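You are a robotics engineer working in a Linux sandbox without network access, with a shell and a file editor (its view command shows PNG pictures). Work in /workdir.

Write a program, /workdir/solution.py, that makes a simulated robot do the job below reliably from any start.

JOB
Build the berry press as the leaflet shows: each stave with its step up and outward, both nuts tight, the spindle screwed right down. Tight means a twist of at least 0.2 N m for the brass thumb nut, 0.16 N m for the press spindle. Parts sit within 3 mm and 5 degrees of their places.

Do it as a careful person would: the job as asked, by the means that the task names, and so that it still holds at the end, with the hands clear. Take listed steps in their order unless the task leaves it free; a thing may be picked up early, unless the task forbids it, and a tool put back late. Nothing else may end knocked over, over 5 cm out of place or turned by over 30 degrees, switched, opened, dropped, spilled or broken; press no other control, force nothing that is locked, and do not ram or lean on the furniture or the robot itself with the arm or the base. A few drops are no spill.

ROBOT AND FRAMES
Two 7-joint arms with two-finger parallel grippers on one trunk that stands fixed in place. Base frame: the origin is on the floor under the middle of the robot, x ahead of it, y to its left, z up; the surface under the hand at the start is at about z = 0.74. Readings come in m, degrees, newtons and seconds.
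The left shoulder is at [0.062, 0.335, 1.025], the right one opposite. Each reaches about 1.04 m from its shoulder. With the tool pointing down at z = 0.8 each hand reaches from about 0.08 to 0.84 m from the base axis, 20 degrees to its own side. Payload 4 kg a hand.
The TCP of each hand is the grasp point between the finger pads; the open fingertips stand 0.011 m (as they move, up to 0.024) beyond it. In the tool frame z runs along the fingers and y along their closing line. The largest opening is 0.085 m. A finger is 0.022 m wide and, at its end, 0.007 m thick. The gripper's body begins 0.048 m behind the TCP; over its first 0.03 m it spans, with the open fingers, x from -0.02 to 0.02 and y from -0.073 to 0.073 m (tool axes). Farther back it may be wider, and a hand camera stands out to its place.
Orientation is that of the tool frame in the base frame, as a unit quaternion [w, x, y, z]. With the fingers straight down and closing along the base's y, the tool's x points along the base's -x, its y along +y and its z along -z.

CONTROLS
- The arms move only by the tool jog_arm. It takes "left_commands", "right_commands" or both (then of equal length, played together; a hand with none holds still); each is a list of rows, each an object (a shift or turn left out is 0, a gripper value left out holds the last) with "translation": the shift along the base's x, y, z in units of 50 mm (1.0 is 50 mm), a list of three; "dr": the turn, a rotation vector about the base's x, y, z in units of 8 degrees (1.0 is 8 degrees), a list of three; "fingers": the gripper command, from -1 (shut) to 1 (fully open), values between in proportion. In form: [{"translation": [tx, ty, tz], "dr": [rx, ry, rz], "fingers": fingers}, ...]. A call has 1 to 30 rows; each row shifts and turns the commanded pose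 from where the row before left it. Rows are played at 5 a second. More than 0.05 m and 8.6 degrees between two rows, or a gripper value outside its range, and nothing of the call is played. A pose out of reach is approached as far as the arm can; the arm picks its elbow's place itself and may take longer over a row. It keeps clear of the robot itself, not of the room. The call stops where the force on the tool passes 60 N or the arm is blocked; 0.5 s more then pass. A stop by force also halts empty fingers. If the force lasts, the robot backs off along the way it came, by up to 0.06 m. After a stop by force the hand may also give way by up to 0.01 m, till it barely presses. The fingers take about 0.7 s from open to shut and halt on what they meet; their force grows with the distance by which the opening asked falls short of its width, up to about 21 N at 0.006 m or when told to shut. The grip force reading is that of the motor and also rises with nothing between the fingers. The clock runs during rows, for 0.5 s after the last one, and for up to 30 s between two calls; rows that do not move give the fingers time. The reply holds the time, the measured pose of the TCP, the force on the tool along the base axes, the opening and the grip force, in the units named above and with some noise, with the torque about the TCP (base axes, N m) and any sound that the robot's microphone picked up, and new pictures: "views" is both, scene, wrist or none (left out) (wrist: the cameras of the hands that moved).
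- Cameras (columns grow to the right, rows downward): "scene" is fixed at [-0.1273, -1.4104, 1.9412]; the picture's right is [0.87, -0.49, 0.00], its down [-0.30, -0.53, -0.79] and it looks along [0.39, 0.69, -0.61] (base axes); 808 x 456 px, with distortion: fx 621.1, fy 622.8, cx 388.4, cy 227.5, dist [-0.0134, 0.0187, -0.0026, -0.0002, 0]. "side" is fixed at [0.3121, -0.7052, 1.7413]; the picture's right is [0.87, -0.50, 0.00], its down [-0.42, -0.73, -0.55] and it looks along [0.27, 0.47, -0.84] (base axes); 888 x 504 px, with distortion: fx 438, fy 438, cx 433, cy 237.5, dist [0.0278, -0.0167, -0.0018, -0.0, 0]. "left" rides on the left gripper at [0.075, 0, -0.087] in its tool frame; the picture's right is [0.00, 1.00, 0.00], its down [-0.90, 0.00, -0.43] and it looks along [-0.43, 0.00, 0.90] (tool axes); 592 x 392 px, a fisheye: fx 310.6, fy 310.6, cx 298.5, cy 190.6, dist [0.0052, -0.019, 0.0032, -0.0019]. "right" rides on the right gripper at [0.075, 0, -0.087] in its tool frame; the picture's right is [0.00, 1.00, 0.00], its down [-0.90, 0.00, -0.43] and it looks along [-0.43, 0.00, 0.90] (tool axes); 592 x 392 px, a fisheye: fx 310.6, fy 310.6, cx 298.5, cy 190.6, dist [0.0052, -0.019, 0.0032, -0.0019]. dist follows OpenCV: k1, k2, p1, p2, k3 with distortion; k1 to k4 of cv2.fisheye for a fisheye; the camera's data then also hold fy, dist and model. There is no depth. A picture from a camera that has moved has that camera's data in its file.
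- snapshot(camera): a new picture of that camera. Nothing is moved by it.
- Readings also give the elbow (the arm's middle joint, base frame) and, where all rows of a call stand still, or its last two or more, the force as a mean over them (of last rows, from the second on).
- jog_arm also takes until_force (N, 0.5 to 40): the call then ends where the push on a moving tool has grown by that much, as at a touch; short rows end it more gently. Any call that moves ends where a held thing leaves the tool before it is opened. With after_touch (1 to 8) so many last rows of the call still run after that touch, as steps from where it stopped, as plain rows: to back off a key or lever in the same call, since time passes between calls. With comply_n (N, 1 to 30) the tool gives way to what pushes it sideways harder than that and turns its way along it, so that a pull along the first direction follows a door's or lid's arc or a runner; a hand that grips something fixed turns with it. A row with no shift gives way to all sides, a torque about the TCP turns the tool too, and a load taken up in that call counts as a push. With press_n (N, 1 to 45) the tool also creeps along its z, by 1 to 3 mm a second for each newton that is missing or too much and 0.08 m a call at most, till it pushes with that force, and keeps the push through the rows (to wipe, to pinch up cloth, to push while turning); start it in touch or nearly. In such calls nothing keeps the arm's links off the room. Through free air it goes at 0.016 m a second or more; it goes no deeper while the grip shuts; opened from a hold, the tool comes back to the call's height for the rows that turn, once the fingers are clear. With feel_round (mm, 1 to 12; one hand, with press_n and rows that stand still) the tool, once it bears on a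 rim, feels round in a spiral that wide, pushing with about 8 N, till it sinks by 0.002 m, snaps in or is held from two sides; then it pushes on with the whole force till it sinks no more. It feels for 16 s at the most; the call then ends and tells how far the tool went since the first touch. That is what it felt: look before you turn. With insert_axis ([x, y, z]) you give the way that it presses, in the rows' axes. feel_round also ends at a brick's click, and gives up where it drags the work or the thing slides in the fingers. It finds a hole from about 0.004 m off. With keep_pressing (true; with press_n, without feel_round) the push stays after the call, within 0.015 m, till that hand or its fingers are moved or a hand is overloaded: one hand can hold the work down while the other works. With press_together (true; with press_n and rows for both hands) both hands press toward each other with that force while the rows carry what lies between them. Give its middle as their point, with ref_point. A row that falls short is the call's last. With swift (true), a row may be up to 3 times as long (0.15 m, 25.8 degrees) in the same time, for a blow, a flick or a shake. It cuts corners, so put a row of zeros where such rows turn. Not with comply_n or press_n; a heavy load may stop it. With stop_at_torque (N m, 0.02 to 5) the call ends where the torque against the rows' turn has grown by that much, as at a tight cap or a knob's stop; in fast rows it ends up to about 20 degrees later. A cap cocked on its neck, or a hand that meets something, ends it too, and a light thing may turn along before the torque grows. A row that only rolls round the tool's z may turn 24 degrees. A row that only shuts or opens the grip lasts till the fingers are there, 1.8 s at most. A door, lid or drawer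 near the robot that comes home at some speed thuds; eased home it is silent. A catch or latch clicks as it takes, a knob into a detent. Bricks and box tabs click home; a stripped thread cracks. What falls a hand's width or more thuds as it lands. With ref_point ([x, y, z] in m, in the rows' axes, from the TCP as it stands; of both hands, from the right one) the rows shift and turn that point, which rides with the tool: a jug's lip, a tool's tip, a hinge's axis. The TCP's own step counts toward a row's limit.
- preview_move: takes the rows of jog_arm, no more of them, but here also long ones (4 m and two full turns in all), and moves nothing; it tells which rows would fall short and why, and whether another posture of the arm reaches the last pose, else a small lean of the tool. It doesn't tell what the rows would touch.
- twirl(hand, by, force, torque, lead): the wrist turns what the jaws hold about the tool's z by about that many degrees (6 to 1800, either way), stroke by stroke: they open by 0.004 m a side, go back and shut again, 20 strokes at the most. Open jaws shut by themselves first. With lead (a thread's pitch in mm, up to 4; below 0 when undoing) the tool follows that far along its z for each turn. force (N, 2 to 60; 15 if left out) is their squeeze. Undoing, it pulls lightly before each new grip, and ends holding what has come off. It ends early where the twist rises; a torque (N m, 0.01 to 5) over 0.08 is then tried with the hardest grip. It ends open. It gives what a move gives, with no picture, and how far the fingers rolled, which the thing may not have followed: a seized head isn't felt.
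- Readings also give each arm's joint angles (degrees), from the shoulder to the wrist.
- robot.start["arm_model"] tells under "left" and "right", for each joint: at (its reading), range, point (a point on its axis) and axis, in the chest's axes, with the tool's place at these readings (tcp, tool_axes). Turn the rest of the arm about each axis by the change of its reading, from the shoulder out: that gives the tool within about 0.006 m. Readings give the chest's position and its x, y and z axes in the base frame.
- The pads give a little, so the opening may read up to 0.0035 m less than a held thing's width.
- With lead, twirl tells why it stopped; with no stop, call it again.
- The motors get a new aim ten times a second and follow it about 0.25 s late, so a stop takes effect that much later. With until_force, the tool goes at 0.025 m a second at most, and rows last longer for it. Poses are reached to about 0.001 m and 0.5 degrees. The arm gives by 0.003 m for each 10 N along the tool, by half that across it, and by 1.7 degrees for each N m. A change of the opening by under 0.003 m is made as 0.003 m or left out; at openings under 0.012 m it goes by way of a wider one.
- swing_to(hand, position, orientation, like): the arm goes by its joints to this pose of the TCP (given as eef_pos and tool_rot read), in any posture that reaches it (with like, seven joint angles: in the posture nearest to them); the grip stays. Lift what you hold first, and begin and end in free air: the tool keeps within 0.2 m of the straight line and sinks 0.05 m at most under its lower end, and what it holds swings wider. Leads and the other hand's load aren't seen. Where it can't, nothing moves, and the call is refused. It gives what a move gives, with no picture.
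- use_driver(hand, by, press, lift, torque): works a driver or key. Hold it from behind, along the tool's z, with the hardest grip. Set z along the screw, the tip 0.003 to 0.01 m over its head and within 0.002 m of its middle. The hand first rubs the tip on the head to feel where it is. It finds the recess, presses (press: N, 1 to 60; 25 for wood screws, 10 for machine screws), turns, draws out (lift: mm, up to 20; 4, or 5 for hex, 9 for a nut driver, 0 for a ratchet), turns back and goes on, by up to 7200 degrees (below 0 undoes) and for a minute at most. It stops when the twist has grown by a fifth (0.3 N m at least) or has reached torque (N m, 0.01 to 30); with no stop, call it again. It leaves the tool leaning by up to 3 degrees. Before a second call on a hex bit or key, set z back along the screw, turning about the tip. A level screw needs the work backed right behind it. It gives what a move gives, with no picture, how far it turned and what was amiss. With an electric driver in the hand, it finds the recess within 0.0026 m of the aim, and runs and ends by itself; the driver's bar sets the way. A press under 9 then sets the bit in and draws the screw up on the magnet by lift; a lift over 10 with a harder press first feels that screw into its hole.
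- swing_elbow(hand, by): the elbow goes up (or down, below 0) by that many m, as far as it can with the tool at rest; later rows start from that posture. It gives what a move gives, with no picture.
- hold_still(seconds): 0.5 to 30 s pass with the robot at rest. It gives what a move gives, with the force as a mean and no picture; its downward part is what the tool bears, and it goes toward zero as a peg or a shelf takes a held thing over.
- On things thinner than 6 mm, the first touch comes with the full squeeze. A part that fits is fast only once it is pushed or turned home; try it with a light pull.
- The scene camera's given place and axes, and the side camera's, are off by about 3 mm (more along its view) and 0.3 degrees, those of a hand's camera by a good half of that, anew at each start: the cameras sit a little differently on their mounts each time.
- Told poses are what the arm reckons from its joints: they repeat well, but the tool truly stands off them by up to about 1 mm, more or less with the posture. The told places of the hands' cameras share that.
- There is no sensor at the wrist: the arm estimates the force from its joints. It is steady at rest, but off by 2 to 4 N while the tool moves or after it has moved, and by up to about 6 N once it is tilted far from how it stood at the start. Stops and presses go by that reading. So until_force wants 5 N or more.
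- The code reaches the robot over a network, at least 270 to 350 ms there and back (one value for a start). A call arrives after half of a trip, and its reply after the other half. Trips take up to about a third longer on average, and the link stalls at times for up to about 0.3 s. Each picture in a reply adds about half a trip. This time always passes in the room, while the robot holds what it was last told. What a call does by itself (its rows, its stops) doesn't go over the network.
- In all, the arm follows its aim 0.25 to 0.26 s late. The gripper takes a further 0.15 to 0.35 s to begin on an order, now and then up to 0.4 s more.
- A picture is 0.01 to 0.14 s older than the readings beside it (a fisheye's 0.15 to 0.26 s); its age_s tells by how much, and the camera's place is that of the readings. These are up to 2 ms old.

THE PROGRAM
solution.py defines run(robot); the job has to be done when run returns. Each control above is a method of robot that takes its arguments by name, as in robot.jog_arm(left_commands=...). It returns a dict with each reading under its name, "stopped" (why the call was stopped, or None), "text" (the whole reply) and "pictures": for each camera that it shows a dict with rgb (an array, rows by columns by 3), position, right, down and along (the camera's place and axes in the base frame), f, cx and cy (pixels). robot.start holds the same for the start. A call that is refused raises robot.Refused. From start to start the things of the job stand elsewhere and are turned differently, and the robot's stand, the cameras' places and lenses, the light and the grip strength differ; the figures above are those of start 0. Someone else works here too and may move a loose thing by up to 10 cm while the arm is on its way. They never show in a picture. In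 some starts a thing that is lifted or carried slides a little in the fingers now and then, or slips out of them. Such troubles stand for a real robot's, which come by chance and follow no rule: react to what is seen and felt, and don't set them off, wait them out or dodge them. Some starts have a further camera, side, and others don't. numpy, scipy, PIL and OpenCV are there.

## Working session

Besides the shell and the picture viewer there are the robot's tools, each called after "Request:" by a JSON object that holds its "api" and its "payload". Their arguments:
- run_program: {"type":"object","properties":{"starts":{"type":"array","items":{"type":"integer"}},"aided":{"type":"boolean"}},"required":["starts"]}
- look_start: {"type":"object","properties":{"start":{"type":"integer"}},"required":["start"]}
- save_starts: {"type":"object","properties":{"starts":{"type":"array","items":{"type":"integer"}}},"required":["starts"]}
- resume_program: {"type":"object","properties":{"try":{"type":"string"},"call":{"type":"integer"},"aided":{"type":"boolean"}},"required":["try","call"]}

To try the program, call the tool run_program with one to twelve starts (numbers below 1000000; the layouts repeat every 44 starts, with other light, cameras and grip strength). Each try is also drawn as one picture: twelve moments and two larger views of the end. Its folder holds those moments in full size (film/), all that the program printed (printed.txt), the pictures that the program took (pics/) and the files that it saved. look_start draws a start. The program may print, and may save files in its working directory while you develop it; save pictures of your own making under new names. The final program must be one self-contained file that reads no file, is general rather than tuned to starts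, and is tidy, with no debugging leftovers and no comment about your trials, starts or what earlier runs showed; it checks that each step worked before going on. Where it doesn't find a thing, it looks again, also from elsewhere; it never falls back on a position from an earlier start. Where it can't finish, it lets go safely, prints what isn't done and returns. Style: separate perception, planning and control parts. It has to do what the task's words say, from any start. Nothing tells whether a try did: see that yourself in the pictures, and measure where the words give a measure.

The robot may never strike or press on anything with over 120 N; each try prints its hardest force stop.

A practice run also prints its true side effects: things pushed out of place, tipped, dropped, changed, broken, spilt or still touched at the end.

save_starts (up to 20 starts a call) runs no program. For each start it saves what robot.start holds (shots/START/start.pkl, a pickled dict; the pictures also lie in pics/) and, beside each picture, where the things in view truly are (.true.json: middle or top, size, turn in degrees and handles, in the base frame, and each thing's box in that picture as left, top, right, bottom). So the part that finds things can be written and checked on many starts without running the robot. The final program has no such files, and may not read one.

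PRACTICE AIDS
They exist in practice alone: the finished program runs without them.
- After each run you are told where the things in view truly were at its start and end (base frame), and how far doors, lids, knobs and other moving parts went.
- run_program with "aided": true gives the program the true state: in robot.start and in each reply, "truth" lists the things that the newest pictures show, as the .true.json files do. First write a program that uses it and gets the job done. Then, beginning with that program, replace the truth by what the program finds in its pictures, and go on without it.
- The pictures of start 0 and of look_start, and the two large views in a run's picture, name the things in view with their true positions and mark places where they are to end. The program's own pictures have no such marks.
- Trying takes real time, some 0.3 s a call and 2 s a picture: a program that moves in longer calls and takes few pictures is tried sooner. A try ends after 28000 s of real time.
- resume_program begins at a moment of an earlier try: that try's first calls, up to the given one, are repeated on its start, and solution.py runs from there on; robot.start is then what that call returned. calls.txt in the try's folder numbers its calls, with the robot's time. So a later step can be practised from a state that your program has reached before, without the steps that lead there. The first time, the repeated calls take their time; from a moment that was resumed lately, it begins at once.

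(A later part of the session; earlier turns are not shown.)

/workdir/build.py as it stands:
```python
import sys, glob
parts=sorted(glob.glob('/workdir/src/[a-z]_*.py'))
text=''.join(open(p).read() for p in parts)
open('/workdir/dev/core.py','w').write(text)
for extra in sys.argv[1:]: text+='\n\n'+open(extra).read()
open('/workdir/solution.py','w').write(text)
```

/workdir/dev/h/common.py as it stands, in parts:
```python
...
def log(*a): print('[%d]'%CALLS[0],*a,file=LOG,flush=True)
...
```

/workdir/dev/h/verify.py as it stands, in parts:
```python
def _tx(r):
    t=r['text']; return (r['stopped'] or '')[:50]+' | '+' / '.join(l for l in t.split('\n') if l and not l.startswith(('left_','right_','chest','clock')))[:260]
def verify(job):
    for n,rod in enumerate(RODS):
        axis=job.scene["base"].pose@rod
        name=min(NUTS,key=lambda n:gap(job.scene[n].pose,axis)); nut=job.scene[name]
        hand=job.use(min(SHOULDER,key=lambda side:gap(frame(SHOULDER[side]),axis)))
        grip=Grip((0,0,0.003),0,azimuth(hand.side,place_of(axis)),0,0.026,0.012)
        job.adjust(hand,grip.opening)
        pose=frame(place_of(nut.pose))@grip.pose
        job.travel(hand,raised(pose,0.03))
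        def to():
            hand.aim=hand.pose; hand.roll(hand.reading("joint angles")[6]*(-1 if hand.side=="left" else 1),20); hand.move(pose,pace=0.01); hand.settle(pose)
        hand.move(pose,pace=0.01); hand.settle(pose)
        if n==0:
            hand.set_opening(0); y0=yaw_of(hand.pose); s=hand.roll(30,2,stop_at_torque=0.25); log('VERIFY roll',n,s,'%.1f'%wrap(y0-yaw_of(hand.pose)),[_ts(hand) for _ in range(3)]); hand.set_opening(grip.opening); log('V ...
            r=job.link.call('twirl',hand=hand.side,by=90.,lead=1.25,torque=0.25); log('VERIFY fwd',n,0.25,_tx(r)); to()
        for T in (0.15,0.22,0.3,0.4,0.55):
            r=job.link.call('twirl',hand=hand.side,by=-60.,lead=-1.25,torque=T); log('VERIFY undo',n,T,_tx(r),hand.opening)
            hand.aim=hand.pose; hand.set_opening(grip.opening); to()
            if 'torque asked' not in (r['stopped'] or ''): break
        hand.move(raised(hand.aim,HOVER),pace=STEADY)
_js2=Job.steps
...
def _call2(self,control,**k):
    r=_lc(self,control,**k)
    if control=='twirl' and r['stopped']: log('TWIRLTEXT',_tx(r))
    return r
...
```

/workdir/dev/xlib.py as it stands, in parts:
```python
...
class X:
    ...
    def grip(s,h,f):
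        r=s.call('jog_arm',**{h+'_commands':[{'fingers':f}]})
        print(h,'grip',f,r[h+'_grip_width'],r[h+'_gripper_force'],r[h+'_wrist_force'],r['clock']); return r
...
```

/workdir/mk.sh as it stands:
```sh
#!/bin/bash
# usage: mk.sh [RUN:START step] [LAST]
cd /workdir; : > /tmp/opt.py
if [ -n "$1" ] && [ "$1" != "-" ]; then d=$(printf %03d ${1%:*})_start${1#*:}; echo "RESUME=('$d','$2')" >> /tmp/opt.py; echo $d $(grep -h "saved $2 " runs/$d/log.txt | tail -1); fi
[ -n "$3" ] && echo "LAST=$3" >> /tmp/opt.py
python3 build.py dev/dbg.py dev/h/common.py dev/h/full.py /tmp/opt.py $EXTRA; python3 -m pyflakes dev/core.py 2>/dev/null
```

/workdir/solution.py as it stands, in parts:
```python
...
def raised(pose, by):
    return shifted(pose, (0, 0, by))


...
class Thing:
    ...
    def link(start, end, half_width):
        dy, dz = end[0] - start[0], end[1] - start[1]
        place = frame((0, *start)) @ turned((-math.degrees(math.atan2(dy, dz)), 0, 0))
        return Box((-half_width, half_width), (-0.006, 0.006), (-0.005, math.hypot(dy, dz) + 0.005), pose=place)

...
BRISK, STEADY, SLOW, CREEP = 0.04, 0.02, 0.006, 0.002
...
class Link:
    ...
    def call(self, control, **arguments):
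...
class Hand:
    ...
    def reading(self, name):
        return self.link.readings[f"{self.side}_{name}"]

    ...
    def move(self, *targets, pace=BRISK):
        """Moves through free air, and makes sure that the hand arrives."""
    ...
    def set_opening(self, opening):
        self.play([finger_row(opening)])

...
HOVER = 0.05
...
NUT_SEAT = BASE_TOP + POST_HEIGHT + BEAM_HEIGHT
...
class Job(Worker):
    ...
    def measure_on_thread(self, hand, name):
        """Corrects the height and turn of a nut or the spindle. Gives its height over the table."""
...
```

View /workdir/v/a.png

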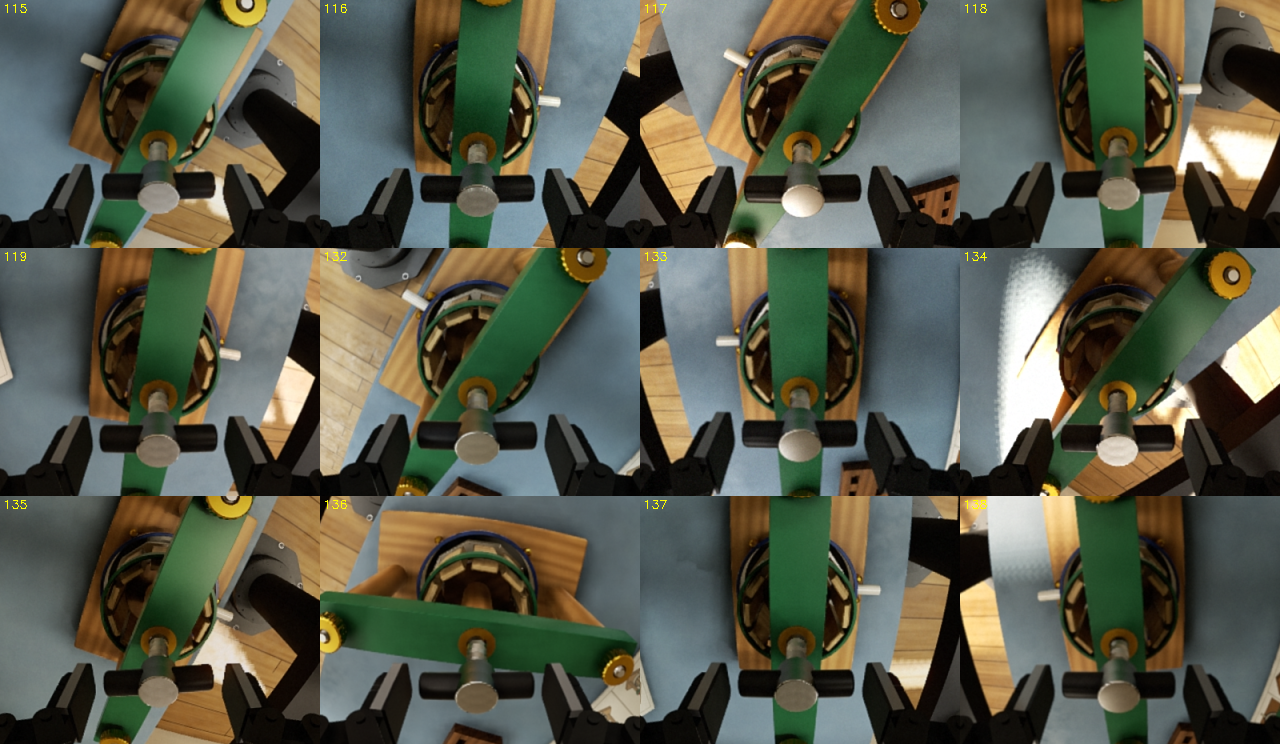

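```bash
cd /workdir; python3 - <<'EOF'
s=open('dev/h/verify.py').read()
a=s.index("        if n==0:"); b=s.index("        hand.move(raised(hand.aim,HOVER),pace=STEADY)")
s=s[:a]+'''        if n==1:
            for T in (0.7,1.2):
                r=job.link.call('twirl',hand=hand.side,by=60.,lead=1.25,torque=T); log('VERIFY fwd',n,T,_tx(r)); to()
        for T in (0.22,0.3,0.4,0.5,0.7):
            r=job.link.call('twirl',hand=hand.side,by=-60.,lead=-1.25,torque=T); log('VERIFY undo',n,T,_tx(r),hand.opening)
            hand.aim=hand.pose; hand.set_opening(grip.opening); to()
            if 'torque asked' not in (r['stopped'] or ''): break
        log('VERIFY nut z %.4f'%(job.measure_on_thread(hand,name)-NUT_SEAT))
        hand.set_opening(0); log('VERIFY gripforce',hand.reading('gripper_force')); hand.set_opening(grip.opening)
'''+s[b:]
s=s.replace("if control=='twirl' and r['stopped']: log('TWIRLTEXT',_tx(r))","if control=='twirl' and (r['stopped'] or k['by']==60): log('TWIRLTEXT',k['torque'],_tx(r))")
open('dev/h/verify.py','w').write(s)
EOF
echo "RATE=0.12" > dev/h/rate.py; EXTRA="dev/h/rate.py dev/h/drops.py dev/h/verify.py" ./mk.sh; python3 -c "import ast;ast.parse(open('/workdir/solution.py').read())"
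```

```text
(no output)
```

Request:
{"api": "run_program", "payload": {"starts": [139,140,141,142,143,144,145,146,147,148,149,150], "aided": true}}

```text
start 139: the program ran to its end; ended at 3053 s after 1269 calls; force stops 0; side effects: none; picture: runs/074_start139/film.png
truly, at the start (base frame, m): press base middle [0.701, -0.073, 0.836], turned -94.0 degrees; juice pan middle [0.632, 0.181, 0.755], turned -71.0 degrees; basket stave middle [0.717, -0.275, 0.792], turned -73.0 degrees; basket stave middle [0.729, -0.315, 0.792], turned -73.0 degrees; basket stave middle [0.742, -0.355, 0.792], turned -73.0 degrees; basket stave middle [0.754, -0.395, 0.792], turned -73.0 degrees; basket stave middle [0.767, -0.435, 0.792], turned -73.0 degrees; basket stave middle [0.767, -0.26, 0.792], turned -73.0 degrees; basket stave middle [0.779, -0.3, 0.792], turned -73.0 degrees; basket stave middle [0.792, -0.34, 0.792], turned -73.0 degrees; basket stave middle [0.804, -0.38, 0.792], turned -73.0 degrees; basket stave middle [0.817, -0.42, 0.792], turned -73.0 degrees; green hoop middle [0.776, 0.371, 0.748], turned 33.0 degrees; press stamp middle [0.484, -0.016, 0.788], turned 150.0 degrees; press post middle [0.527, 0.413, 0.802], turned -78.0 degrees; press post middle [0.564, 0.324, 0.802], turned 9.0 degrees
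truly, at the end (base frame, m): press base middle [0.532, -0.02, 0.836], turned -94.0 degrees; juice pan middle [0.516, -0.019, 0.783], turned -94.0 degrees; basket stave middle [0.544, -0.063, 0.819], turned 14.0 degrees; basket stave middle [0.566, -0.048, 0.819], turned 50.0 degrees; basket stave middle [0.576, -0.023, 0.819], turned 86.0 degrees; basket stave middle [0.57, 0.003, 0.819], turned 122.0 degrees; basket stave middle [0.522, 0.022, 0.819], turned -166.0 degrees; basket stave middle [0.549, 0.02, 0.819], turned 158.0 degrees; basket stave middle [0.499, 0.008, 0.819], turned -130.0 degrees; basket stave middle [0.489, -0.017, 0.819], turned -94.0 degrees; basket stave middle [0.495, -0.043, 0.819], turned -58.0 degrees; basket stave middle [0.516, -0.061, 0.819], turned -22.0 degrees; green hoop middle [0.532, -0.021, 0.855], turned -91.0 degrees; press stamp middle [0.532, -0.02, 0.838], turned 146.0 degrees; press post middle [0.525, -0.12, 0.83], turned -147.0 degrees; press post middle [0.54, 0.08, 0.83], turned -27.0 degrees
Trouble: the right hand stopped in row 4 (right hand): the held thing left the tool; the commanded pose is now the measured one.
Trouble: the right hand dropped it (harness).
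Trouble: the left hand dropped it (harness).
Trouble: the right hand stopped in row 7 (right hand): the held thing left the tool; the commanded pose is now the measured one.
The press is built.

start 140: the program ran to its end; ended at 2153 s after 879 calls; force stops 0; side effects: none; picture: runs/074_start140/film.png
truly, at the start (base frame, m): press base middle [0.598, -0.088, 0.836], turned -92.0 degrees; juice pan middle [0.624, 0.125, 0.755], turned -90.0 degrees; basket stave middle [0.61, -0.29, 0.792], turned -96.0 degrees; basket stave middle [0.605, -0.332, 0.792], turned -96.0 degrees; basket stave middle [0.6, -0.373, 0.792], turned -96.0 degrees; basket stave middle [0.595, -0.415, 0.792], turned -96.0 degrees; basket stave middle [0.591, -0.457, 0.792], turned -96.0 degrees; basket stave middle [0.661, -0.296, 0.792], turned -96.0 degrees; basket stave middle [0.657, -0.337, 0.792], turned -96.0 degrees; basket stave middle [0.652, -0.379, 0.792], turned -96.0 degrees; basket stave middle [0.647, -0.421, 0.792], turned -96.0 degrees; basket stave middle [0.642, -0.463, 0.792], turned -96.0 degrees; green hoop middle [0.75, 0.389, 0.748], turned 172.0 degrees; press stamp middle [0.469, 0.189, 0.788], turned -43.0 degrees; press post middle [0.757, 0.159, 0.802], turned 139.0 degrees; press post middle [0.661, 0.281, 0.802], turned -170.0 degrees
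truly, at the end (base frame, m): press base middle [0.431, -0.042, 0.836], turned -92.0 degrees; juice pan middle [0.415, -0.041, 0.783], turned -92.0 degrees; basket stave middle [0.446, 0.0, 0.819], turned 161.0 degrees; basket stave middle [0.475, -0.043, 0.819], turned 88.0 degrees; basket stave middle [0.443, -0.084, 0.819], turned 16.0 degrees; basket stave middle [0.466, -0.069, 0.819], turned 52.0 degrees; basket stave middle [0.468, -0.017, 0.819], turned 124.0 degrees; basket stave middle [0.416, -0.083, 0.819], turned -20.0 degrees; basket stave middle [0.387, -0.041, 0.819], turned -91.0 degrees; basket stave middle [0.419, 0.0, 0.819], turned -164.0 degrees; basket stave middle [0.396, -0.015, 0.819], turned -128.0 degrees; basket stave middle [0.395, -0.067, 0.819], turned -56.0 degrees; green hoop middle [0.43, -0.043, 0.855], turned 77.0 degrees; press stamp middle [0.43, -0.041, 0.838], turned -45.0 degrees; press post middle [0.434, 0.059, 0.83], turned 103.0 degrees; press post middle [0.428, -0.142, 0.83], turned 123.0 degrees
The press is built.

start 141: the program ran to its end; ended at 2720 s after 1179 calls; force stops 0; side effects: none; picture: runs/074_start141/film.png
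truly, at the start (base frame, m): press base middle [0.611, -0.021, 0.836], turned -83.0 degrees; juice pan middle [0.62, 0.231, 0.755], turned -75.0 degrees; basket stave middle [0.568, -0.257, 0.792], turned -79.0 degrees; basket stave middle [0.576, -0.298, 0.792], turned -79.0 degrees; basket stave middle [0.584, -0.339, 0.792], turned -79.0 degrees; basket stave middle [0.592, -0.38, 0.792], turned -79.0 degrees; basket stave middle [0.6, -0.422, 0.792], turned -79.0 degrees; basket stave middle [0.62, -0.247, 0.792], turned -79.0 degrees; basket stave middle [0.627, -0.288, 0.792], turned -79.0 degrees; basket stave middle [0.635, -0.329, 0.792], turned -79.0 degrees; basket stave middle [0.643, -0.371, 0.792], turned -79.0 degrees; basket stave middle [0.651, -0.412, 0.792], turned -79.0 degrees; green hoop middle [0.683, 0.439, 0.748], turned -89.0 degrees; press stamp middle [0.402, 0.247, 0.788], turned -169.0 degrees; press post middle [0.433, 0.424, 0.802], turned 176.0 degrees; press post middle [0.38, 0.047, 0.802], turned -30.0 degrees
truly, at the end (base frame, m): press base middle [0.471, 0.061, 0.836], turned -68.0 degrees; juice pan middle [0.456, 0.056, 0.783], turned -68.0 degrees; basket stave middle [0.499, 0.028, 0.819], turned 40.0 degrees; basket stave middle [0.514, 0.051, 0.819], turned 76.0 degrees; basket stave middle [0.512, 0.078, 0.819], turned 112.0 degrees; basket stave middle [0.494, 0.099, 0.819], turned 148.0 degrees; basket stave middle [0.469, 0.105, 0.819], turned -176.0 degrees; basket stave middle [0.443, 0.095, 0.819], turned -140.0 degrees; basket stave middle [0.428, 0.072, 0.819], turned -104.0 degrees; basket stave middle [0.43, 0.046, 0.819], turned -68.0 degrees; basket stave middle [0.448, 0.024, 0.819], turned -32.0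 degrees; basket stave middle [0.475, 0.018, 0.819], turned 4.0 degrees; green hoop middle [0.471, 0.061, 0.855], turned -126.0 degrees; press stamp middle [0.472, 0.061, 0.838], turned 178.0 degrees; press post middle [0.508, -0.031, 0.83], turned 119.0 degrees; press post middle [0.434, 0.153, 0.83], turned 44.0 degrees
Trouble: the left hand dropped it (harness).
Trouble: the left hand dropped it (harness).
The press is built.

start 142: the program ran to its end; ended at 3191 s after 1339 calls; force stops 0; side effects: none; picture: runs/074_start142/film.png
truly, at the start (base frame, m): press base middle [0.685, -0.007, 0.836], turned -80.0 degrees; juice pan middle [0.655, 0.214, 0.755], turned -92.0 degrees; basket stave middle [0.602, -0.219, 0.792], turned -81.0 degrees; basket stave middle [0.609, -0.261, 0.792], turned -81.0 degrees; basket stave middle [0.616, -0.302, 0.792], turned -81.0 degrees; basket stave middle [0.622, -0.344, 0.792], turned -81.0 degrees; basket stave middle [0.629, -0.385, 0.792], turned -81.0 degrees; basket stave middle [0.654, -0.211, 0.792], turned -81.0 degrees; basket stave middle [0.66, -0.252, 0.792], turned -81.0 degrees; basket stave middle [0.667, -0.294, 0.792], turned -81.0 degrees; basket stave middle [0.674, -0.335, 0.792], turned -81.0 degrees; basket stave middle [0.68, -0.377, 0.792], turned -81.0 degrees; green hoop middle [0.866, 0.297, 0.748], turned -33.0 degrees; press stamp middle [0.495, 0.245, 0.788], turned -13.0 degrees; press post middle [0.534, 0.327, 0.802], turned -77.0 degrees; press post middle [0.741, 0.335, 0.802], turned 109.0 degrees
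truly, at the end (base frame, m): press base middle [0.498, 0.02, 0.836], turned -80.0 degrees; juice pan middle [0.482, 0.017, 0.783], turned -83.0 degrees; basket stave middle [0.537, -0.002, 0.819], turned 61.0 degrees; basket stave middle [0.517, -0.02, 0.819], turned 25.0 degrees; basket stave middle [0.542, 0.024, 0.819], turned 97.0 degrees; basket stave middle [0.531, 0.049, 0.819], turned 132.0 degrees; basket stave middle [0.507, 0.062, 0.819], turned 169.0 degrees; basket stave middle [0.46, 0.041, 0.819], turned -120.0 degrees; basket stave middle [0.48, 0.06, 0.819], turned -156.0 degrees; basket stave middle [0.455, 0.015, 0.819], turned -83.0 degrees; basket stave middle [0.466, -0.01, 0.819], turned -47.0 degrees; basket stave middle [0.49, -0.024, 0.819], turned -11.0 degrees; green hoop middle [0.498, 0.02, 0.855], turned -88.0 degrees; press stamp middle [0.498, 0.02, 0.838], turned 47.0 degrees; press post middle [0.515, -0.079, 0.83], turned -145.0 degrees; press post middle [0.482, 0.12, 0.83], turned 92.0 degrees
Trouble: the left hand dropped it (harness).
Trouble: the left hand dropped it (harness).
Trouble: the left hand dropped it (harness).
Trouble: the right hand dropped it (harness).
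The press is built.

start 143: the program ran to its end; ended at 3011 s after 1213 calls; force stops 0; side effects: none; picture: runs/074_start143/film.png
truly, at the start (base frame, m): press base middle [0.667, -0.07, 0.836], turned -2.0 degrees; juice pan middle [0.646, 0.168, 0.755], turned 5.0 degrees; basket stave middle [0.618, -0.319, 0.792], turned -59.0 degrees; basket stave middle [0.64, -0.355, 0.792], turned -59.0 degrees; basket stave middle [0.661, -0.391, 0.792], turned -59.0 degrees; basket stave middle [0.682, -0.428, 0.792], turned -59.0 degrees; basket stave middle [0.704, -0.464, 0.792], turned -59.0 degrees; basket stave middle [0.663, -0.293, 0.792], turned -59.0 degrees; basket stave middle [0.684, -0.329, 0.792], turned -59.0 degrees; basket stave middle [0.706, -0.365, 0.792], turned -59.0 degrees; basket stave middle [0.727, -0.401, 0.792], turned -59.0 degrees; basket stave middle [0.748, -0.437, 0.792], turned -59.0 degrees; green hoop middle [0.871, 0.401, 0.748], turned -86.0 degrees; press stamp middle [0.468, 0.144, 0.788], turned 169.0 degrees; press post middle [0.455, -0.028, 0.802], turned 170.0 degrees; press post middle [0.554, 0.411, 0.802], turned 147.0 degrees
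truly, at the end (base frame, m): press base middle [0.519, -0.039, 0.836], turned 68.0 degrees; juice pan middle [0.534, -0.046, 0.783], turned 68.0 degrees; basket stave middle [0.523, 0.004, 0.819], turned 176.0 degrees; basket stave middle [0.496, -0.002, 0.819], turned -148.0 degrees; basket stave middle [0.479, -0.022, 0.819], turned -112.0 degrees; basket stave middle [0.516, -0.083, 0.819], turned -4.0 degrees; basket stave middle [0.56, -0.056, 0.819], turned 68.0 degrees; basket stave middle [0.476, -0.05, 0.819], turned -76.0 degrees; basket stave middle [0.491, -0.073, 0.819], turned -40.0 degrees; basket stave middle [0.543, -0.076, 0.819], turned 32.0 degrees; basket stave middle [0.562, -0.029, 0.819], turned 103.0 degrees; basket stave middle [0.547, -0.006, 0.819], turned 140.0 degrees; green hoop middle [0.518, -0.039, 0.855], turned -85.0 degrees; press stamp middle [0.519, -0.04, 0.838], turned 139.0 degrees; press post middle [0.557, 0.053, 0.83], turned 150.0 degrees; press post middle [0.481, -0.132, 0.83], turned 60.0 degrees
Trouble: the right hand dropped it (harness).
Trouble: the right hand dropped it (harness).
Trouble: the right hand dropped it (harness).
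The press is built.

start 144: the program ran to its end; ended at 2500 s after 1047 calls; force stops 0; side effects: none; picture: runs/074_start144/film.png
truly, at the start (base frame, m): press base middle [0.646, 0.033, 0.836], turned -99.0 degrees; juice pan middle [0.699, 0.262, 0.755], turned -90.0 degrees; basket stave middle [0.636, -0.2, 0.792], turned -74.0 degrees; basket stave middle [0.647, -0.24, 0.792], turned -74.0 degrees; basket stave middle [0.659, -0.281, 0.792], turned -74.0 degrees; basket stave middle [0.67, -0.321, 0.792], turned -74.0 degrees; basket stave middle [0.681, -0.362, 0.792], turned -74.0 degrees; basket stave middle [0.686, -0.186, 0.792], turned -74.0 degrees; basket stave middle [0.697, -0.226, 0.792], turned -74.0 degrees; basket stave middle [0.709, -0.267, 0.792], turned -74.0 degrees; basket stave middle [0.72, -0.307, 0.792], turned -74.0 degrees; basket stave middle [0.731, -0.348, 0.792], turned -74.0 degrees; green hoop middle [0.833, 0.475, 0.748], turned 170.0 degrees; press stamp middle [0.54, 0.249, 0.788], turned -12.0 degrees; press post middle [0.439, 0.382, 0.802], turned -23.0 degrees; press post middle [0.56, 0.406, 0.802], turned 162.0 degrees
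truly, at the end (base frame, m): press base middle [0.49, 0.021, 0.836], turned -84.0 degrees; juice pan middle [0.474, 0.019, 0.783], turned -84.0 degrees; basket stave middle [0.508, -0.019, 0.819], turned 25.0 degrees; basket stave middle [0.528, 0.0, 0.819], turned 60.0 degrees; basket stave middle [0.533, 0.026, 0.819], turned 97.0 degrees; basket stave middle [0.522, 0.051, 0.819], turned 132.0 degrees; basket stave middle [0.499, 0.064, 0.819], turned 168.0 degrees; basket stave middle [0.472, 0.061, 0.819], turned -156.0 degrees; basket stave middle [0.452, 0.043, 0.819], turned -120.0 degrees; basket stave middle [0.446, 0.016, 0.819], turned -84.0 degrees; basket stave middle [0.458, -0.009, 0.819], turned -48.0 degrees; basket stave middle [0.481, -0.022, 0.819], turned -12.0 degrees; green hoop middle [0.489, 0.02, 0.855], turned 149.0 degrees; press stamp middle [0.49, 0.021, 0.838], turned -38.0 degrees; press post middle [0.5, -0.079, 0.83], turned -50.0 degrees; press post middle [0.48, 0.121, 0.83], turned 133.0 degrees
The press is built.

start 145: the program ran to its end; ended at 2669 s after 1090 calls; force stops 0; side effects: none; picture: runs/074_start145/film.png
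truly, at the start (base frame, m): press base middle [0.639, -0.035, 0.836], turned -93.0 degrees; juice pan middle [0.568, 0.211, 0.755], turned -85.0 degrees; basket stave middle [0.64, -0.243, 0.792], turned -107.0 degrees; basket stave middle [0.628, -0.284, 0.792], turned -107.0 degrees; basket stave middle [0.616, -0.324, 0.792], turned -107.0 degrees; basket stave middle [0.603, -0.364, 0.792], turned -107.0 degrees; basket stave middle [0.591, -0.404, 0.792], turned -107.0 degrees; basket stave middle [0.69, -0.259, 0.792], turned -107.0 degrees; basket stave middle [0.678, -0.299, 0.792], turned -107.0 degrees; basket stave middle [0.665, -0.339, 0.792], turned -107.0 degrees; basket stave middle [0.653, -0.379, 0.792], turned -107.0 degrees; basket stave middle [0.64, -0.419, 0.792], turned -107.0 degrees; green hoop middle [0.716, 0.361, 0.748], turned 87.0 degrees; press stamp middle [0.402, 0.168, 0.788], turned -164.0 degrees; press post middle [0.494, 0.42, 0.802], turned 18.0 degrees; press post middle [0.454, 0.081, 0.802], turned -162.0 degrees
truly, at the end (base frame, m): press base middle [0.43, -0.039, 0.836], turned -92.0 degrees; juice pan middle [0.413, -0.039, 0.783], turned -93.0 degrees; basket stave middle [0.418, 0.003, 0.819], turned -165.0 degrees; basket stave middle [0.466, -0.015, 0.819], turned 124.0 degrees; basket stave middle [0.474, -0.041, 0.819], turned 87.0 degrees; basket stave middle [0.464, -0.067, 0.819], turned 51.0 degrees; basket stave middle [0.442, -0.082, 0.819], turned 16.0 degrees; basket stave middle [0.414, -0.081, 0.819], turned -21.0 degrees; basket stave middle [0.393, -0.064, 0.819], turned -57.0 degrees; basket stave middle [0.386, -0.037, 0.819], turned -93.0 degrees; basket stave middle [0.395, -0.013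, 0.819], turned -129.0 degrees; basket stave middle [0.445, 0.001, 0.819], turned 159.0 degrees; green hoop middle [0.431, -0.04, 0.855], turned 29.0 degrees; press stamp middle [0.43, -0.038, 0.838], turned 164.0 degrees; press post middle [0.434, 0.061, 0.83], turned -10.0 degrees; press post middle [0.425, -0.139, 0.83], turned 169.0 degrees
Trouble: the left hand dropped it (harness).
Trouble: the left hand dropped it (harness).
The press is built.

start 146: the program ran to its end; ended at 2874 s after 1307 calls; force stops 0; side effects: bp beam on the floor; picture: runs/074_start146/film.png
truly, at the start (base frame, m): press base middle [0.594, 0.005, 0.836], turned -98.0 degrees; juice pan middle [0.582, 0.231, 0.755], turned -91.0 degrees; basket stave middle [0.622, -0.233, 0.792], turned -109.0 degrees; basket stave middle [0.608, -0.272, 0.792], turned -109.0 degrees; basket stave middle [0.595, -0.312, 0.792], turned -109.0 degrees; basket stave middle [0.581, -0.352, 0.792], turned -109.0 degrees; basket stave middle [0.567, -0.391, 0.792], turned -109.0 degrees; basket stave middle [0.671, -0.25, 0.792], turned -109.0 degrees; basket stave middle [0.658, -0.289, 0.792], turned -109.0 degrees; basket stave middle [0.644, -0.329, 0.792], turned -109.0 degrees; basket stave middle [0.63, -0.369, 0.792], turned -109.0 degrees; basket stave middle [0.616, -0.408, 0.792], turned -109.0 degrees; green hoop middle [0.659, 0.377, 0.748], turned 98.0 degrees; press stamp middle [0.372, 0.301, 0.788], turned -102.0 degrees; press post middle [0.453, 0.259, 0.802], turned -88.0 degrees; press post middle [0.506, 0.386, 0.802], turned 55.0 degrees
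truly, at the end (base frame, m): press base middle [0.48, -0.021, 0.836], turned -98.0 degrees; juice pan middle [0.463, -0.019, 0.783], turned -98.0 degrees; basket stave middle [0.472, 0.022, 0.819], turned -170.0 degrees; basket stave middle [0.518, 0.0, 0.82], turned 118.0 degrees; basket stave middle [0.522, -0.027, 0.82], turned 81.0 degrees; basket stave middle [0.511, -0.051, 0.82], turned 46.0 degrees; basket stave middle [0.487, -0.064, 0.82], turned 10.0 degrees; basket stave middle [0.46, -0.06, 0.819], turned -26.0 degrees; basket stave middle [0.44, -0.041, 0.82], turned -62.0 degrees; basket stave middle [0.435, -0.014, 0.819], turned -98.0 degrees; basket stave middle [0.448, 0.01, 0.819], turned -134.0 degrees; basket stave middle [0.499, 0.018, 0.819], turned 154.0 degrees; green hoop middle [0.478, -0.02, 0.855], turned 25.0 degrees; press stamp middle [0.477, -0.021, 0.838], turned 57.0 degrees; press post middle [0.466, -0.12, 0.83], turned 179.0 degrees; press post middle [0.495, 0.078, 0.83], turned 29.0 degrees
Trouble: the left hand dropped it (harness).
Trouble: the beam is not seen where it was.
Trouble: the left hand dropped it (harness).
Trouble: the left hand dropped it (harness).
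Trouble: the left hand dropped it (harness).
Trouble: the left hand dropped it (harness).
Trouble: the left hand dropped it (harness).
Trouble: the beam has not been found.
Trouble: the beam has not been found.
Trouble: the beam has not been found.
Trouble: the beam has not been found.
Trouble: the beam has not been found.
Trouble: the beam has not been found.
Trouble: the beam has not been found.
Giving up, as it failed 8 times. Not done: the beam, starting nut 1, tightening nut 1, starting nut 2, tightening nut 2, starting the spindle, screwing the spindle down, verify.

start 147: the program ran to its end; ended at 2599 s after 1079 calls; force stops 0; side effects: none; picture: runs/074_start147/film.png
truly, at the start (base frame, m): press base middle [0.631, 0.006, 0.836], turned -168.0 degrees; juice pan middle [0.691, 0.245, 0.755], turned -74.0 degrees; basket stave middle [0.674, -0.189, 0.792], turned -86.0 degrees; basket stave middle [0.677, -0.231, 0.792], turned -86.0 degrees; basket stave middle [0.68, -0.273, 0.792], turned -86.0 degrees; basket stave middle [0.683, -0.314, 0.792], turned -86.0 degrees; basket stave middle [0.687, -0.356, 0.792], turned -86.0 degrees; basket stave middle [0.726, -0.185, 0.792], turned -86.0 degrees; basket stave middle [0.729, -0.227, 0.792], turned -86.0 degrees; basket stave middle [0.732, -0.269, 0.792], turned -86.0 degrees; basket stave middle [0.735, -0.311, 0.792], turned -86.0 degrees; basket stave middle [0.738, -0.353, 0.792], turned -86.0 degrees; green hoop middle [0.773, 0.423, 0.748], turned 26.0 degrees; press stamp middle [0.53, 0.286, 0.788], turned -91.0 degrees; press post middle [0.462, 0.272, 0.802], turned 95.0 degrees; press post middle [0.514, 0.412, 0.802], turned -139.0 degrees
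truly, at the end (base frame, m): press base middle [0.51, -0.021, 0.836], turned -106.0 degrees; juice pan middle [0.494, -0.016, 0.783], turned -106.0 degrees; basket stave middle [0.535, 0.015, 0.819], turned 146.0 degrees; basket stave middle [0.552, -0.033, 0.819], turned 74.0 degrees; basket stave middle [0.512, -0.065, 0.819], turned 2.0 degrees; basket stave middle [0.537, -0.055, 0.819], turned 38.0 degrees; basket stave middle [0.551, -0.006, 0.819], turned 110.0 degrees; basket stave middle [0.486, -0.058, 0.819], turned -34.0 degrees; basket stave middle [0.468, -0.008, 0.819], turned -106.0 degrees; basket stave middle [0.508, 0.023, 0.819], turned -178.0 degrees; basket stave middle [0.483, 0.013, 0.819], turned -142.0 degrees; basket stave middle [0.469, -0.036, 0.819], turned -70.0 degrees; green hoop middle [0.511, -0.02, 0.855], turned -111.0 degrees; press stamp middle [0.51, -0.021, 0.838], turned -141.0 degrees; press post middle [0.483, -0.117, 0.83], turned 22.0 degrees; press post middle [0.538, 0.076, 0.83], turned -164.0 degrees
Trouble: the hands with the base stopped in row 17 (right hand): the held thing left the tool; the commanded pose is now the measured one.
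Trouble: the right hand dropped it (harness).
The press is built.

start 148: the program ran to its end; ended at 2859 s after 1190 calls; force stops 0; side effects: none; picture: runs/074_start148/film.png
truly, at the start (base frame, m): press base middle [0.572, -0.043, 0.836], turned 95.0 degrees; juice pan middle [0.576, 0.188, 0.755], turned -100.0 degrees; basket stave middle [0.61, -0.231, 0.792], turned -105.0 degrees; basket stave middle [0.599, -0.271, 0.792], turned -105.0 degrees; basket stave middle [0.588, -0.312, 0.792], turned -105.0 degrees; basket stave middle [0.577, -0.352, 0.792], turned -105.0 degrees; basket stave middle [0.566, -0.393, 0.792], turned -105.0 degrees; basket stave middle [0.661, -0.244, 0.792], turned -105.0 degrees; basket stave middle [0.65, -0.285, 0.792], turned -105.0 degrees; basket stave middle [0.638, -0.325, 0.792], turned -105.0 degrees; basket stave middle [0.627, -0.366, 0.792], turned -105.0 degrees; basket stave middle [0.616, -0.407, 0.792], turned -105.0 degrees; green hoop middle [0.736, 0.39, 0.748], turned -76.0 degrees; press stamp middle [0.374, 0.171, 0.788], turned -79.0 degrees; press post middle [0.396, 0.283, 0.802], turned -54.0 degrees; press post middle [0.527, 0.414, 0.802], turned -126.0 degrees
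truly, at the end (base frame, m): press base middle [0.481, -0.02, 0.836], turned 80.0 degrees; juice pan middle [0.497, -0.023, 0.783], turned 80.0 degrees; basket stave middle [0.46, -0.059, 0.819], turned -28.0 degrees; basket stave middle [0.442, -0.039, 0.819], turned -64.0 degrees; basket stave middle [0.438, -0.012, 0.819], turned -100.0 degrees; basket stave middle [0.451, 0.012, 0.819], turned -136.0 degrees; basket stave middle [0.475, 0.023, 0.819], turned -172.0 degrees; basket stave middle [0.502, 0.018, 0.819], turned 151.0 degrees; basket stave middle [0.521, -0.002, 0.819], turned 116.0 degrees; basket stave middle [0.524, -0.028, 0.819], turned 80.0 degrees; basket stave middle [0.512, -0.052, 0.819], turned 43.0 degrees; basket stave middle [0.488, -0.064, 0.819], turned 8.0 degrees; green hoop middle [0.481, -0.021, 0.855], turned -85.0 degrees; press stamp middle [0.481, -0.02, 0.838], turned -93.0 degrees; press post middle [0.499, 0.079, 0.83], turned -101.0 degrees; press post middle [0.463, -0.118, 0.83], turned 178.0 degrees
Trouble: the right hand dropped it (harness).
Trouble: the left hand dropped it (harness).
Trouble: the right hand dropped it (harness).
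The press is built.

start 149: the program ran to its end; ended at 2653 s after 1073 calls; force stops 0; side effects: none; picture: runs/074_start149/film.png
truly, at the start (base frame, m): press base middle [0.591, -0.096, 0.836], turned 90.0 degrees; juice pan middle [0.633, 0.149, 0.755], turned -112.0 degrees; basket stave middle [0.584, -0.351, 0.792], turned -96.0 degrees; basket stave middle [0.579, -0.392, 0.792], turned -96.0 degrees; basket stave middle [0.575, -0.434, 0.792], turned -96.0 degrees; basket stave middle [0.57, -0.476, 0.792], turned -96.0 degrees; basket stave middle [0.565, -0.518, 0.792], turned -96.0 degrees; basket stave middle [0.636, -0.357, 0.792], turned -96.0 degrees; basket stave middle [0.631, -0.398, 0.792], turned -96.0 degrees; basket stave middle [0.626, -0.44, 0.792], turned -96.0 degrees; basket stave middle [0.622, -0.482, 0.792], turned -96.0 degrees; basket stave middle [0.617, -0.523, 0.792], turned -96.0 degrees; green hoop middle [0.706, 0.372, 0.748], turned -28.0 degrees; press stamp middle [0.409, 0.136, 0.788], turned 99.0 degrees; press post middle [0.363, -0.199, 0.802], turned -115.0 degrees; press post middle [0.468, 0.32, 0.802], turned -131.0 degrees
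truly, at the end (base frame, m): press base middle [0.48, -0.059, 0.836], turned 60.0 degrees; juice pan middle [0.494, -0.067, 0.783], turned 60.0 degrees; basket stave middle [0.462, -0.019, 0.819], turned -156.0 degrees; basket stave middle [0.489, -0.016, 0.819], turned 168.0 degrees; basket stave middle [0.441, -0.037, 0.819], turned -120.0 degrees; basket stave middle [0.435, -0.063, 0.819], turned -84.0 degrees; basket stave middle [0.447, -0.088, 0.819], turned -48.0 degrees; basket stave middle [0.497, -0.099, 0.819], turned 24.0 degrees; basket stave middle [0.47, -0.102, 0.819], turned -12.0 degrees; basket stave middle [0.517, -0.081, 0.819], turned 60.0 degrees; basket stave middle [0.523, -0.054, 0.819], turned 96.0 degrees; basket stave middle [0.512, -0.03, 0.819], turned 133.0 degrees; green hoop middle [0.479, -0.06, 0.855], turned -87.0 degrees; press stamp middle [0.48, -0.059, 0.838], turned 127.0 degrees; press post middle [0.531, 0.027, 0.83], turned -83.0 degrees; press post middle [0.429, -0.145, 0.83], turned 142.0 degrees
Trouble: the left hand dropped it (harness).
Trouble: the left hand dropped it (harness).
Trouble: the left hand dropped it (harness).
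The press is built.

start 150: the program ran to its end; ended at 3349 s after 1396 calls; force stops 0; side effects: none; picture: runs/074_start150/film.png
truly, at the start (base frame, m): press base middle [0.637, 0.005, 0.836], turned -79.0 degrees; juice pan middle [0.622, 0.228, 0.755], turned -92.0 degrees; basket stave middle [0.6, -0.242, 0.792], turned -78.0 degrees; basket stave middle [0.609, -0.283, 0.792], turned -78.0 degrees; basket stave middle [0.618, -0.324, 0.792], turned -78.0 degrees; basket stave middle [0.627, -0.365, 0.792], turned -78.0 degrees; basket stave middle [0.635, -0.406, 0.792], turned -78.0 degrees; basket stave middle [0.651, -0.231, 0.792], turned -78.0 degrees; basket stave middle [0.66, -0.272, 0.792], turned -78.0 degrees; basket stave middle [0.669, -0.313, 0.792], turned -78.0 degrees; basket stave middle [0.677, -0.354, 0.792], turned -78.0 degrees; basket stave middle [0.686, -0.395, 0.792], turned -78.0 degrees; green hoop middle [0.824, 0.375, 0.748], turned 41.0 degrees; press stamp middle [0.478, 0.186, 0.788], turned -83.0 degrees; press post middle [0.469, 0.327, 0.802], turned -25.0 degrees; press post middle [0.542, 0.358, 0.802], turned -59.0 degrees
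truly, at the end (base frame, m): press base middle [0.46, -0.02, 0.836], turned -94.0 degrees; juice pan middle [0.442, -0.02, 0.783], turned -94.0 degrees; basket stave middle [0.469, -0.064, 0.819], turned 13.0 degrees; basket stave middle [0.492, -0.05, 0.819], turned 49.0 degrees; basket stave middle [0.503, -0.024, 0.819], turned 86.0 degrees; basket stave middle [0.496, 0.002, 0.819], turned 122.0 degrees; basket stave middle [0.475, 0.02, 0.819], turned 158.0 degrees; basket stave middle [0.448, 0.022, 0.819], turned -166.0 degrees; basket stave middle [0.425, 0.007, 0.819], turned -130.0 degrees; basket stave middle [0.415, -0.018, 0.819], turned -93.0 degrees; basket stave middle [0.421, -0.044, 0.819], turned -57.0 degrees; basket stave middle [0.442, -0.062, 0.819], turned -23.0 degrees; green hoop middle [0.459, -0.02, 0.855], turned -20.0 degrees; press stamp middle [0.46, -0.021, 0.838], turned -130.0 degrees; press post middle [0.453, -0.12, 0.83], turned -41.0 degrees; press post middle [0.466, 0.08, 0.83], turned -101.0 degrees
Trouble: the left hand dropped it (harness).
Trouble: the left hand dropped it (harness).
Trouble: the stamp is not seen where it was.
Trouble: the left hand dropped it (harness).
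Trouble: the left hand dropped it (harness).
Trouble: the left hand dropped it (harness).
The press is built.
```

```bash
cd /workdir; python3 build.py; for s in $(seq 139 150); do echo -n "$s: "; python3 - $s <<'EOF'
import sys,re
out=[]; ver=False
for l in open(f'/workdir/runs/074_start{sys.argv[1]}/log.txt'):
    if 'VERIFY' in l: ver=True
    if 'SOUND' in l and 'crack' in l: out.append('CRACK')
    if 'TWIRLTEXT 0.5' in l and not ver: out.append('last:'+('stop' if 'asked' in l else 'slip')+re.search(r'rolled: (\S+)',l)[1])
    m=re.search(r'VERIFY (fwd|undo) (\d) (\S+)',l)
    if m: out.append(f"{m[1][0]}{m[2]}:{m[3]}"+('+' if 'asked' in l else '-'))
    m=re.search(r'VERIFY (nut z|gripforce) (\S+)',l)
    if m: out.append(m[1][0]+m[2])
print(*out)
EOF
done; grep -h SOUND runs/074_*/log.txt | sed 's/^\[[0-9]*\]//' | sort | uniq -c
```

```text
139: last:slip60.0 last:stop11.0 u0:0.22+ u0:0.3+ u0:0.4- n-0.0021 g39.5 f1:0.7- f1:1.2- u1:0.22+ u1:0.3+ u1:0.4+ u1:0.5- n-0.0018 g39.4
140: last:slip60.0 last:slip60.0 u0:0.22- n-0.0021 g25.8 f1:0.7- f1:1.2- u1:0.22+ u1:0.3- n-0.0007 g25.8
141: last:slip60.0 last:slip60.0 u0:0.22+ u0:0.3- n-0.0017 g24.1 f1:0.7- f1:1.2- u1:0.22+ u1:0.3- n-0.0017 g24.2
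142: last:slip60.0 last:slip60.0 u0:0.22+ u0:0.3+ u0:0.4- n-0.0018 g40.6 f1:0.7- f1:1.2- u1:0.22+ u1:0.3+ u1:0.4- n-0.0024 g40.8
143: last:stop2.0 last:slip60.0 u0:0.22+ u0:0.3+ u0:0.4- n-0.0019 g41.8 f1:0.7- f1:1.2- u1:0.22+ u1:0.3+ u1:0.4- n-0.0015 g41.7
144: last:stop16.0 last:slip60.0 u0:0.22+ u0:0.3+ u0:0.4+ u0:0.5- n-0.0027 g38.0 f1:0.7- f1:1.2- u1:0.22+ u1:0.3+ u1:0.4- n-0.0014 g37.3
145: last:stop48.0 last:stop11.0 u0:0.22+ u0:0.3+ u0:0.4- n-0.0027 g44.0 f1:0.7- f1:1.2- u1:0.22+ u1:0.3+ u1:0.4+ u1:0.5- n-0.0020 g44.4
146: 
147: last:slip60.0 last:slip60.0 u0:0.22+ u0:0.3+ u0:0.4- n-0.0013 g34.9 f1:0.7- f1:1.2- u1:0.22+ u1:0.3+ u1:0.4- n-0.0015 g34.5
148: last:stop20.0 last:slip60.0 u0:0.22+ u0:0.3- n-0.0006 g30.0 f1:0.7- f1:1.2- u1:0.22+ u1:0.3+ u1:0.4- n-0.0011 g30.1
149: last:slip60.0 last:stop21.0 u0:0.22+ u0:0.3- n-0.0012 g32.4 f1:0.7- f1:1.2- u1:0.22+ u1:0.3+ u1:0.4- n-0.0015 g32.7
150: last:stop11.0 last:stop11.0 u0:0.22+ u0:0.3- n-0.0013 g39.7 f1:0.7- f1:1.2- u1:0.22+ u1:0.3+ u1:0.4- n-0.0018 g40.0
      9  SOUND ['heard: thud']
```

```bash
cd /workdir; grep -h "DROP\|TROUBLE\|hunt\|plan_move\|plan_drag\|== step" runs/074_start146/log.txt | awk '/== step/{l=$0; next} {if(l){print l; l=""} print}' | cut -c1-170 | head -40; python3 dev/errs.py 74 | cut -c1-200
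```

```text
[55] == step 1 placing the base
[61] plan_move beam [0.4207 0.0915 0.7400 y93.6 t0.0] -> ('left', '[0.4940 0.5070 0.7400 y-150.0 t0.0]')
[69] DROP beam [0.4162 0.0876 0.7596 y93.4 t0.2] None
[71] TROUBLE the left hand dropped it (harness) < go place_base set_aside take move
[98] hunt beam 10 [0.4223 0.0863 0.7777 y-85.0 t166.2] mid [0.42  0.087 0.767] 9s
[108] hunt beam 13 [0.4161 0.0879 0.7400 y-86.6 t0.0] mid [0.416 0.088 0.751] 37s
[109] == step 1 placing the base
[114] plan_move beam [0.4161 0.0879 0.7400 y-86.6 t0.0] -> ('left', '[0.4940 0.5070 0.7400 y30.0 t0.0]')
[117] TROUBLE the beam is not seen where it was < place_base set_aside take reach_for measure
[143] hunt beam 10 [0.3410 0.0876 0.7400 y-87.2 t0.0] mid [0.341 0.088 0.751] 39s
[154] hunt beam 13 [0.3400 0.0876 0.7400 y-87.5 t0.0] mid [0.34  0.088 0.751] 15s
[608] == step 14 the hoop
[625] DROP hoop [0.5736 0.1916 0.9158 y-17.0 t0.8] None
[627] TROUBLE the left hand dropped it (harness) < <lambda> line_up travel travel move
[654] hunt hoop 10 [0.5746 0.1821 0.7400 y54.8 t0.0] mid [0.575 0.182 0.748] 7s
[665] hunt hoop 13 [0.5769 0.1816 0.7400 y155.0 t0.0] mid [0.577 0.182 0.748] 12s
[666] == step 14 the hoop
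[680] DROP hoop [0.5256 0.0821 0.9678 y149.9 t1.0] None
[682] TROUBLE the left hand dropped it (harness) < <lambda> line_up travel travel move
[709] hunt hoop 10 [0.5584 0.0700 0.7621 y-178.1 t26.6] mid [0.561 0.072 0.769] 5s
[719] hunt hoop 13 [0.5595 0.0702 0.7599 y-50.1 t23.2] mid [0.562 0.072 0.767] 6s
[779] == step 17 the stamp
[798] DROP stamp [0.3703 0.3014 0.8061 y2.1 t1.1] None
[800] TROUBLE the left hand dropped it (harness) < <lambda> line_up travel travel move
[827] hunt stamp 10 [0.4310 0.3090 0.7779 y-172.9 t104.5] mid [0.478 0.315 0.766] 7s
[838] hunt stamp 13 [0.4318 0.3084 0.7779 y-173.0 t104.5] mid [0.478 0.314 0.766] 8s
[839] == step 17 the stamp
[839] plan_move stamp [0.4318 0.3084 0.7779 y-173.0 t104.5] -> ('left', '[0.5780 0.2760 0.7400 y90.0 t0.0]')
[852] DROP stamp [0.6154 0.3280 0.8174 y85.8 t40.9] None
[854] TROUBLE the left hand dropped it (harness) < set_aside set_down travel travel move
[881] hunt stamp 10 [0.6488 0.2705 0.7779 y104.8 t104.5] mid [0.661 0.225 0.766] 15s
[892] hunt stamp 13 [0.6491 0.2689 0.7779 y104.6 t104.5] mid [0.661 0.223 0.766] 14s
[893] == step 17 the stamp
[893] plan_move stamp [0.6491 0.2689 0.7779 y104.6 t104.5] -> ('left', '[0.5780 0.2760 0.7400 y60.0 t0.0]')
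[918] hunt stamp 3 [0.5757 0.2753 0.7400 y121.4 t0.0] mid [0.576 0.275 0.788] 6s
[1031] == step 22 the beam
[1045] DROP beam [0.3959 0.0448 0.9699 y-92.0 t0.1] None
[1047] TROUBLE the left hand dropped it (harness) < fit_beam line_up travel travel move
[1074] hunt beam 10 NONE 11s
[1083] hunt beam 13 NONE 11s
start139 28 pan(-0.0 1.1|0.0) hoop(-0.1 1.0|0) stamp(0.0 0.0|0) staves(-0.7 0.3|1.4)
start140 28 pan(0.0 -0.4|0.0) hoop(1.0 1.0|0) stamp(1.0 -1.0|0) staves(-0.1 -0.1|0.7)
start141 28 pan(-0.2 -1.0|0.0) hoop(0.0 0.0|0) stamp(-0.9 0.4|0) staves(-0.4 -0.5|1.5)
start142 28 pan(0.3 1.0|-3.0) hoop(0.0 0.0|0) stamp(0.0 0.0|0) staves(-0.4 0.7|3.7)
start143 28 pan(0.5 -0.9|0.0) hoop(-0.9 -0.4|0) stamp(0.4 -0.9|0) staves(0.6 -0.1|1.3)
start144 28 pan(0.1 0.3|0.0) hoop(1.1 0.9|0) stamp(0.0 0.0|0) staves(0.1 -0.1|1.0)
start145 28 pan(1.0 0.9|-1.0) hoop(-1.0 1.0|0) stamp(0.0 -1.0|0) staves(0.3 0.6|1.3)
start146 22 pan(1.1 0.4|0.0) hoop(2.1 -0.7|0) stamp(3.0 0.4|0) staves(0.8 -0.2|1.7)
start147 28 pan(0.5 0.6|0.0) hoop(-0.7 -1.2|0) stamp(0.0 0.0|0) staves(-0.1 -0.0|0.9)
start148 28 pan(0.3 -0.2|0.0) hoop(0.2 -1.0|0) stamp(0.0 0.0|0) staves(0.3 -0.2|1.4)
start149 28 pan(-0.7 -0.4|0.0) hoop(-0.4 -1.4|0) stamp(0.0 0.0|0) staves(-0.7 -0.3|1.4)
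start150 28 pan(2.0 1.3|0.0) hoop(1.0 0.1|0) stamp(-0.1 1.0|0) staves(1.3 1.2|2.4)
```

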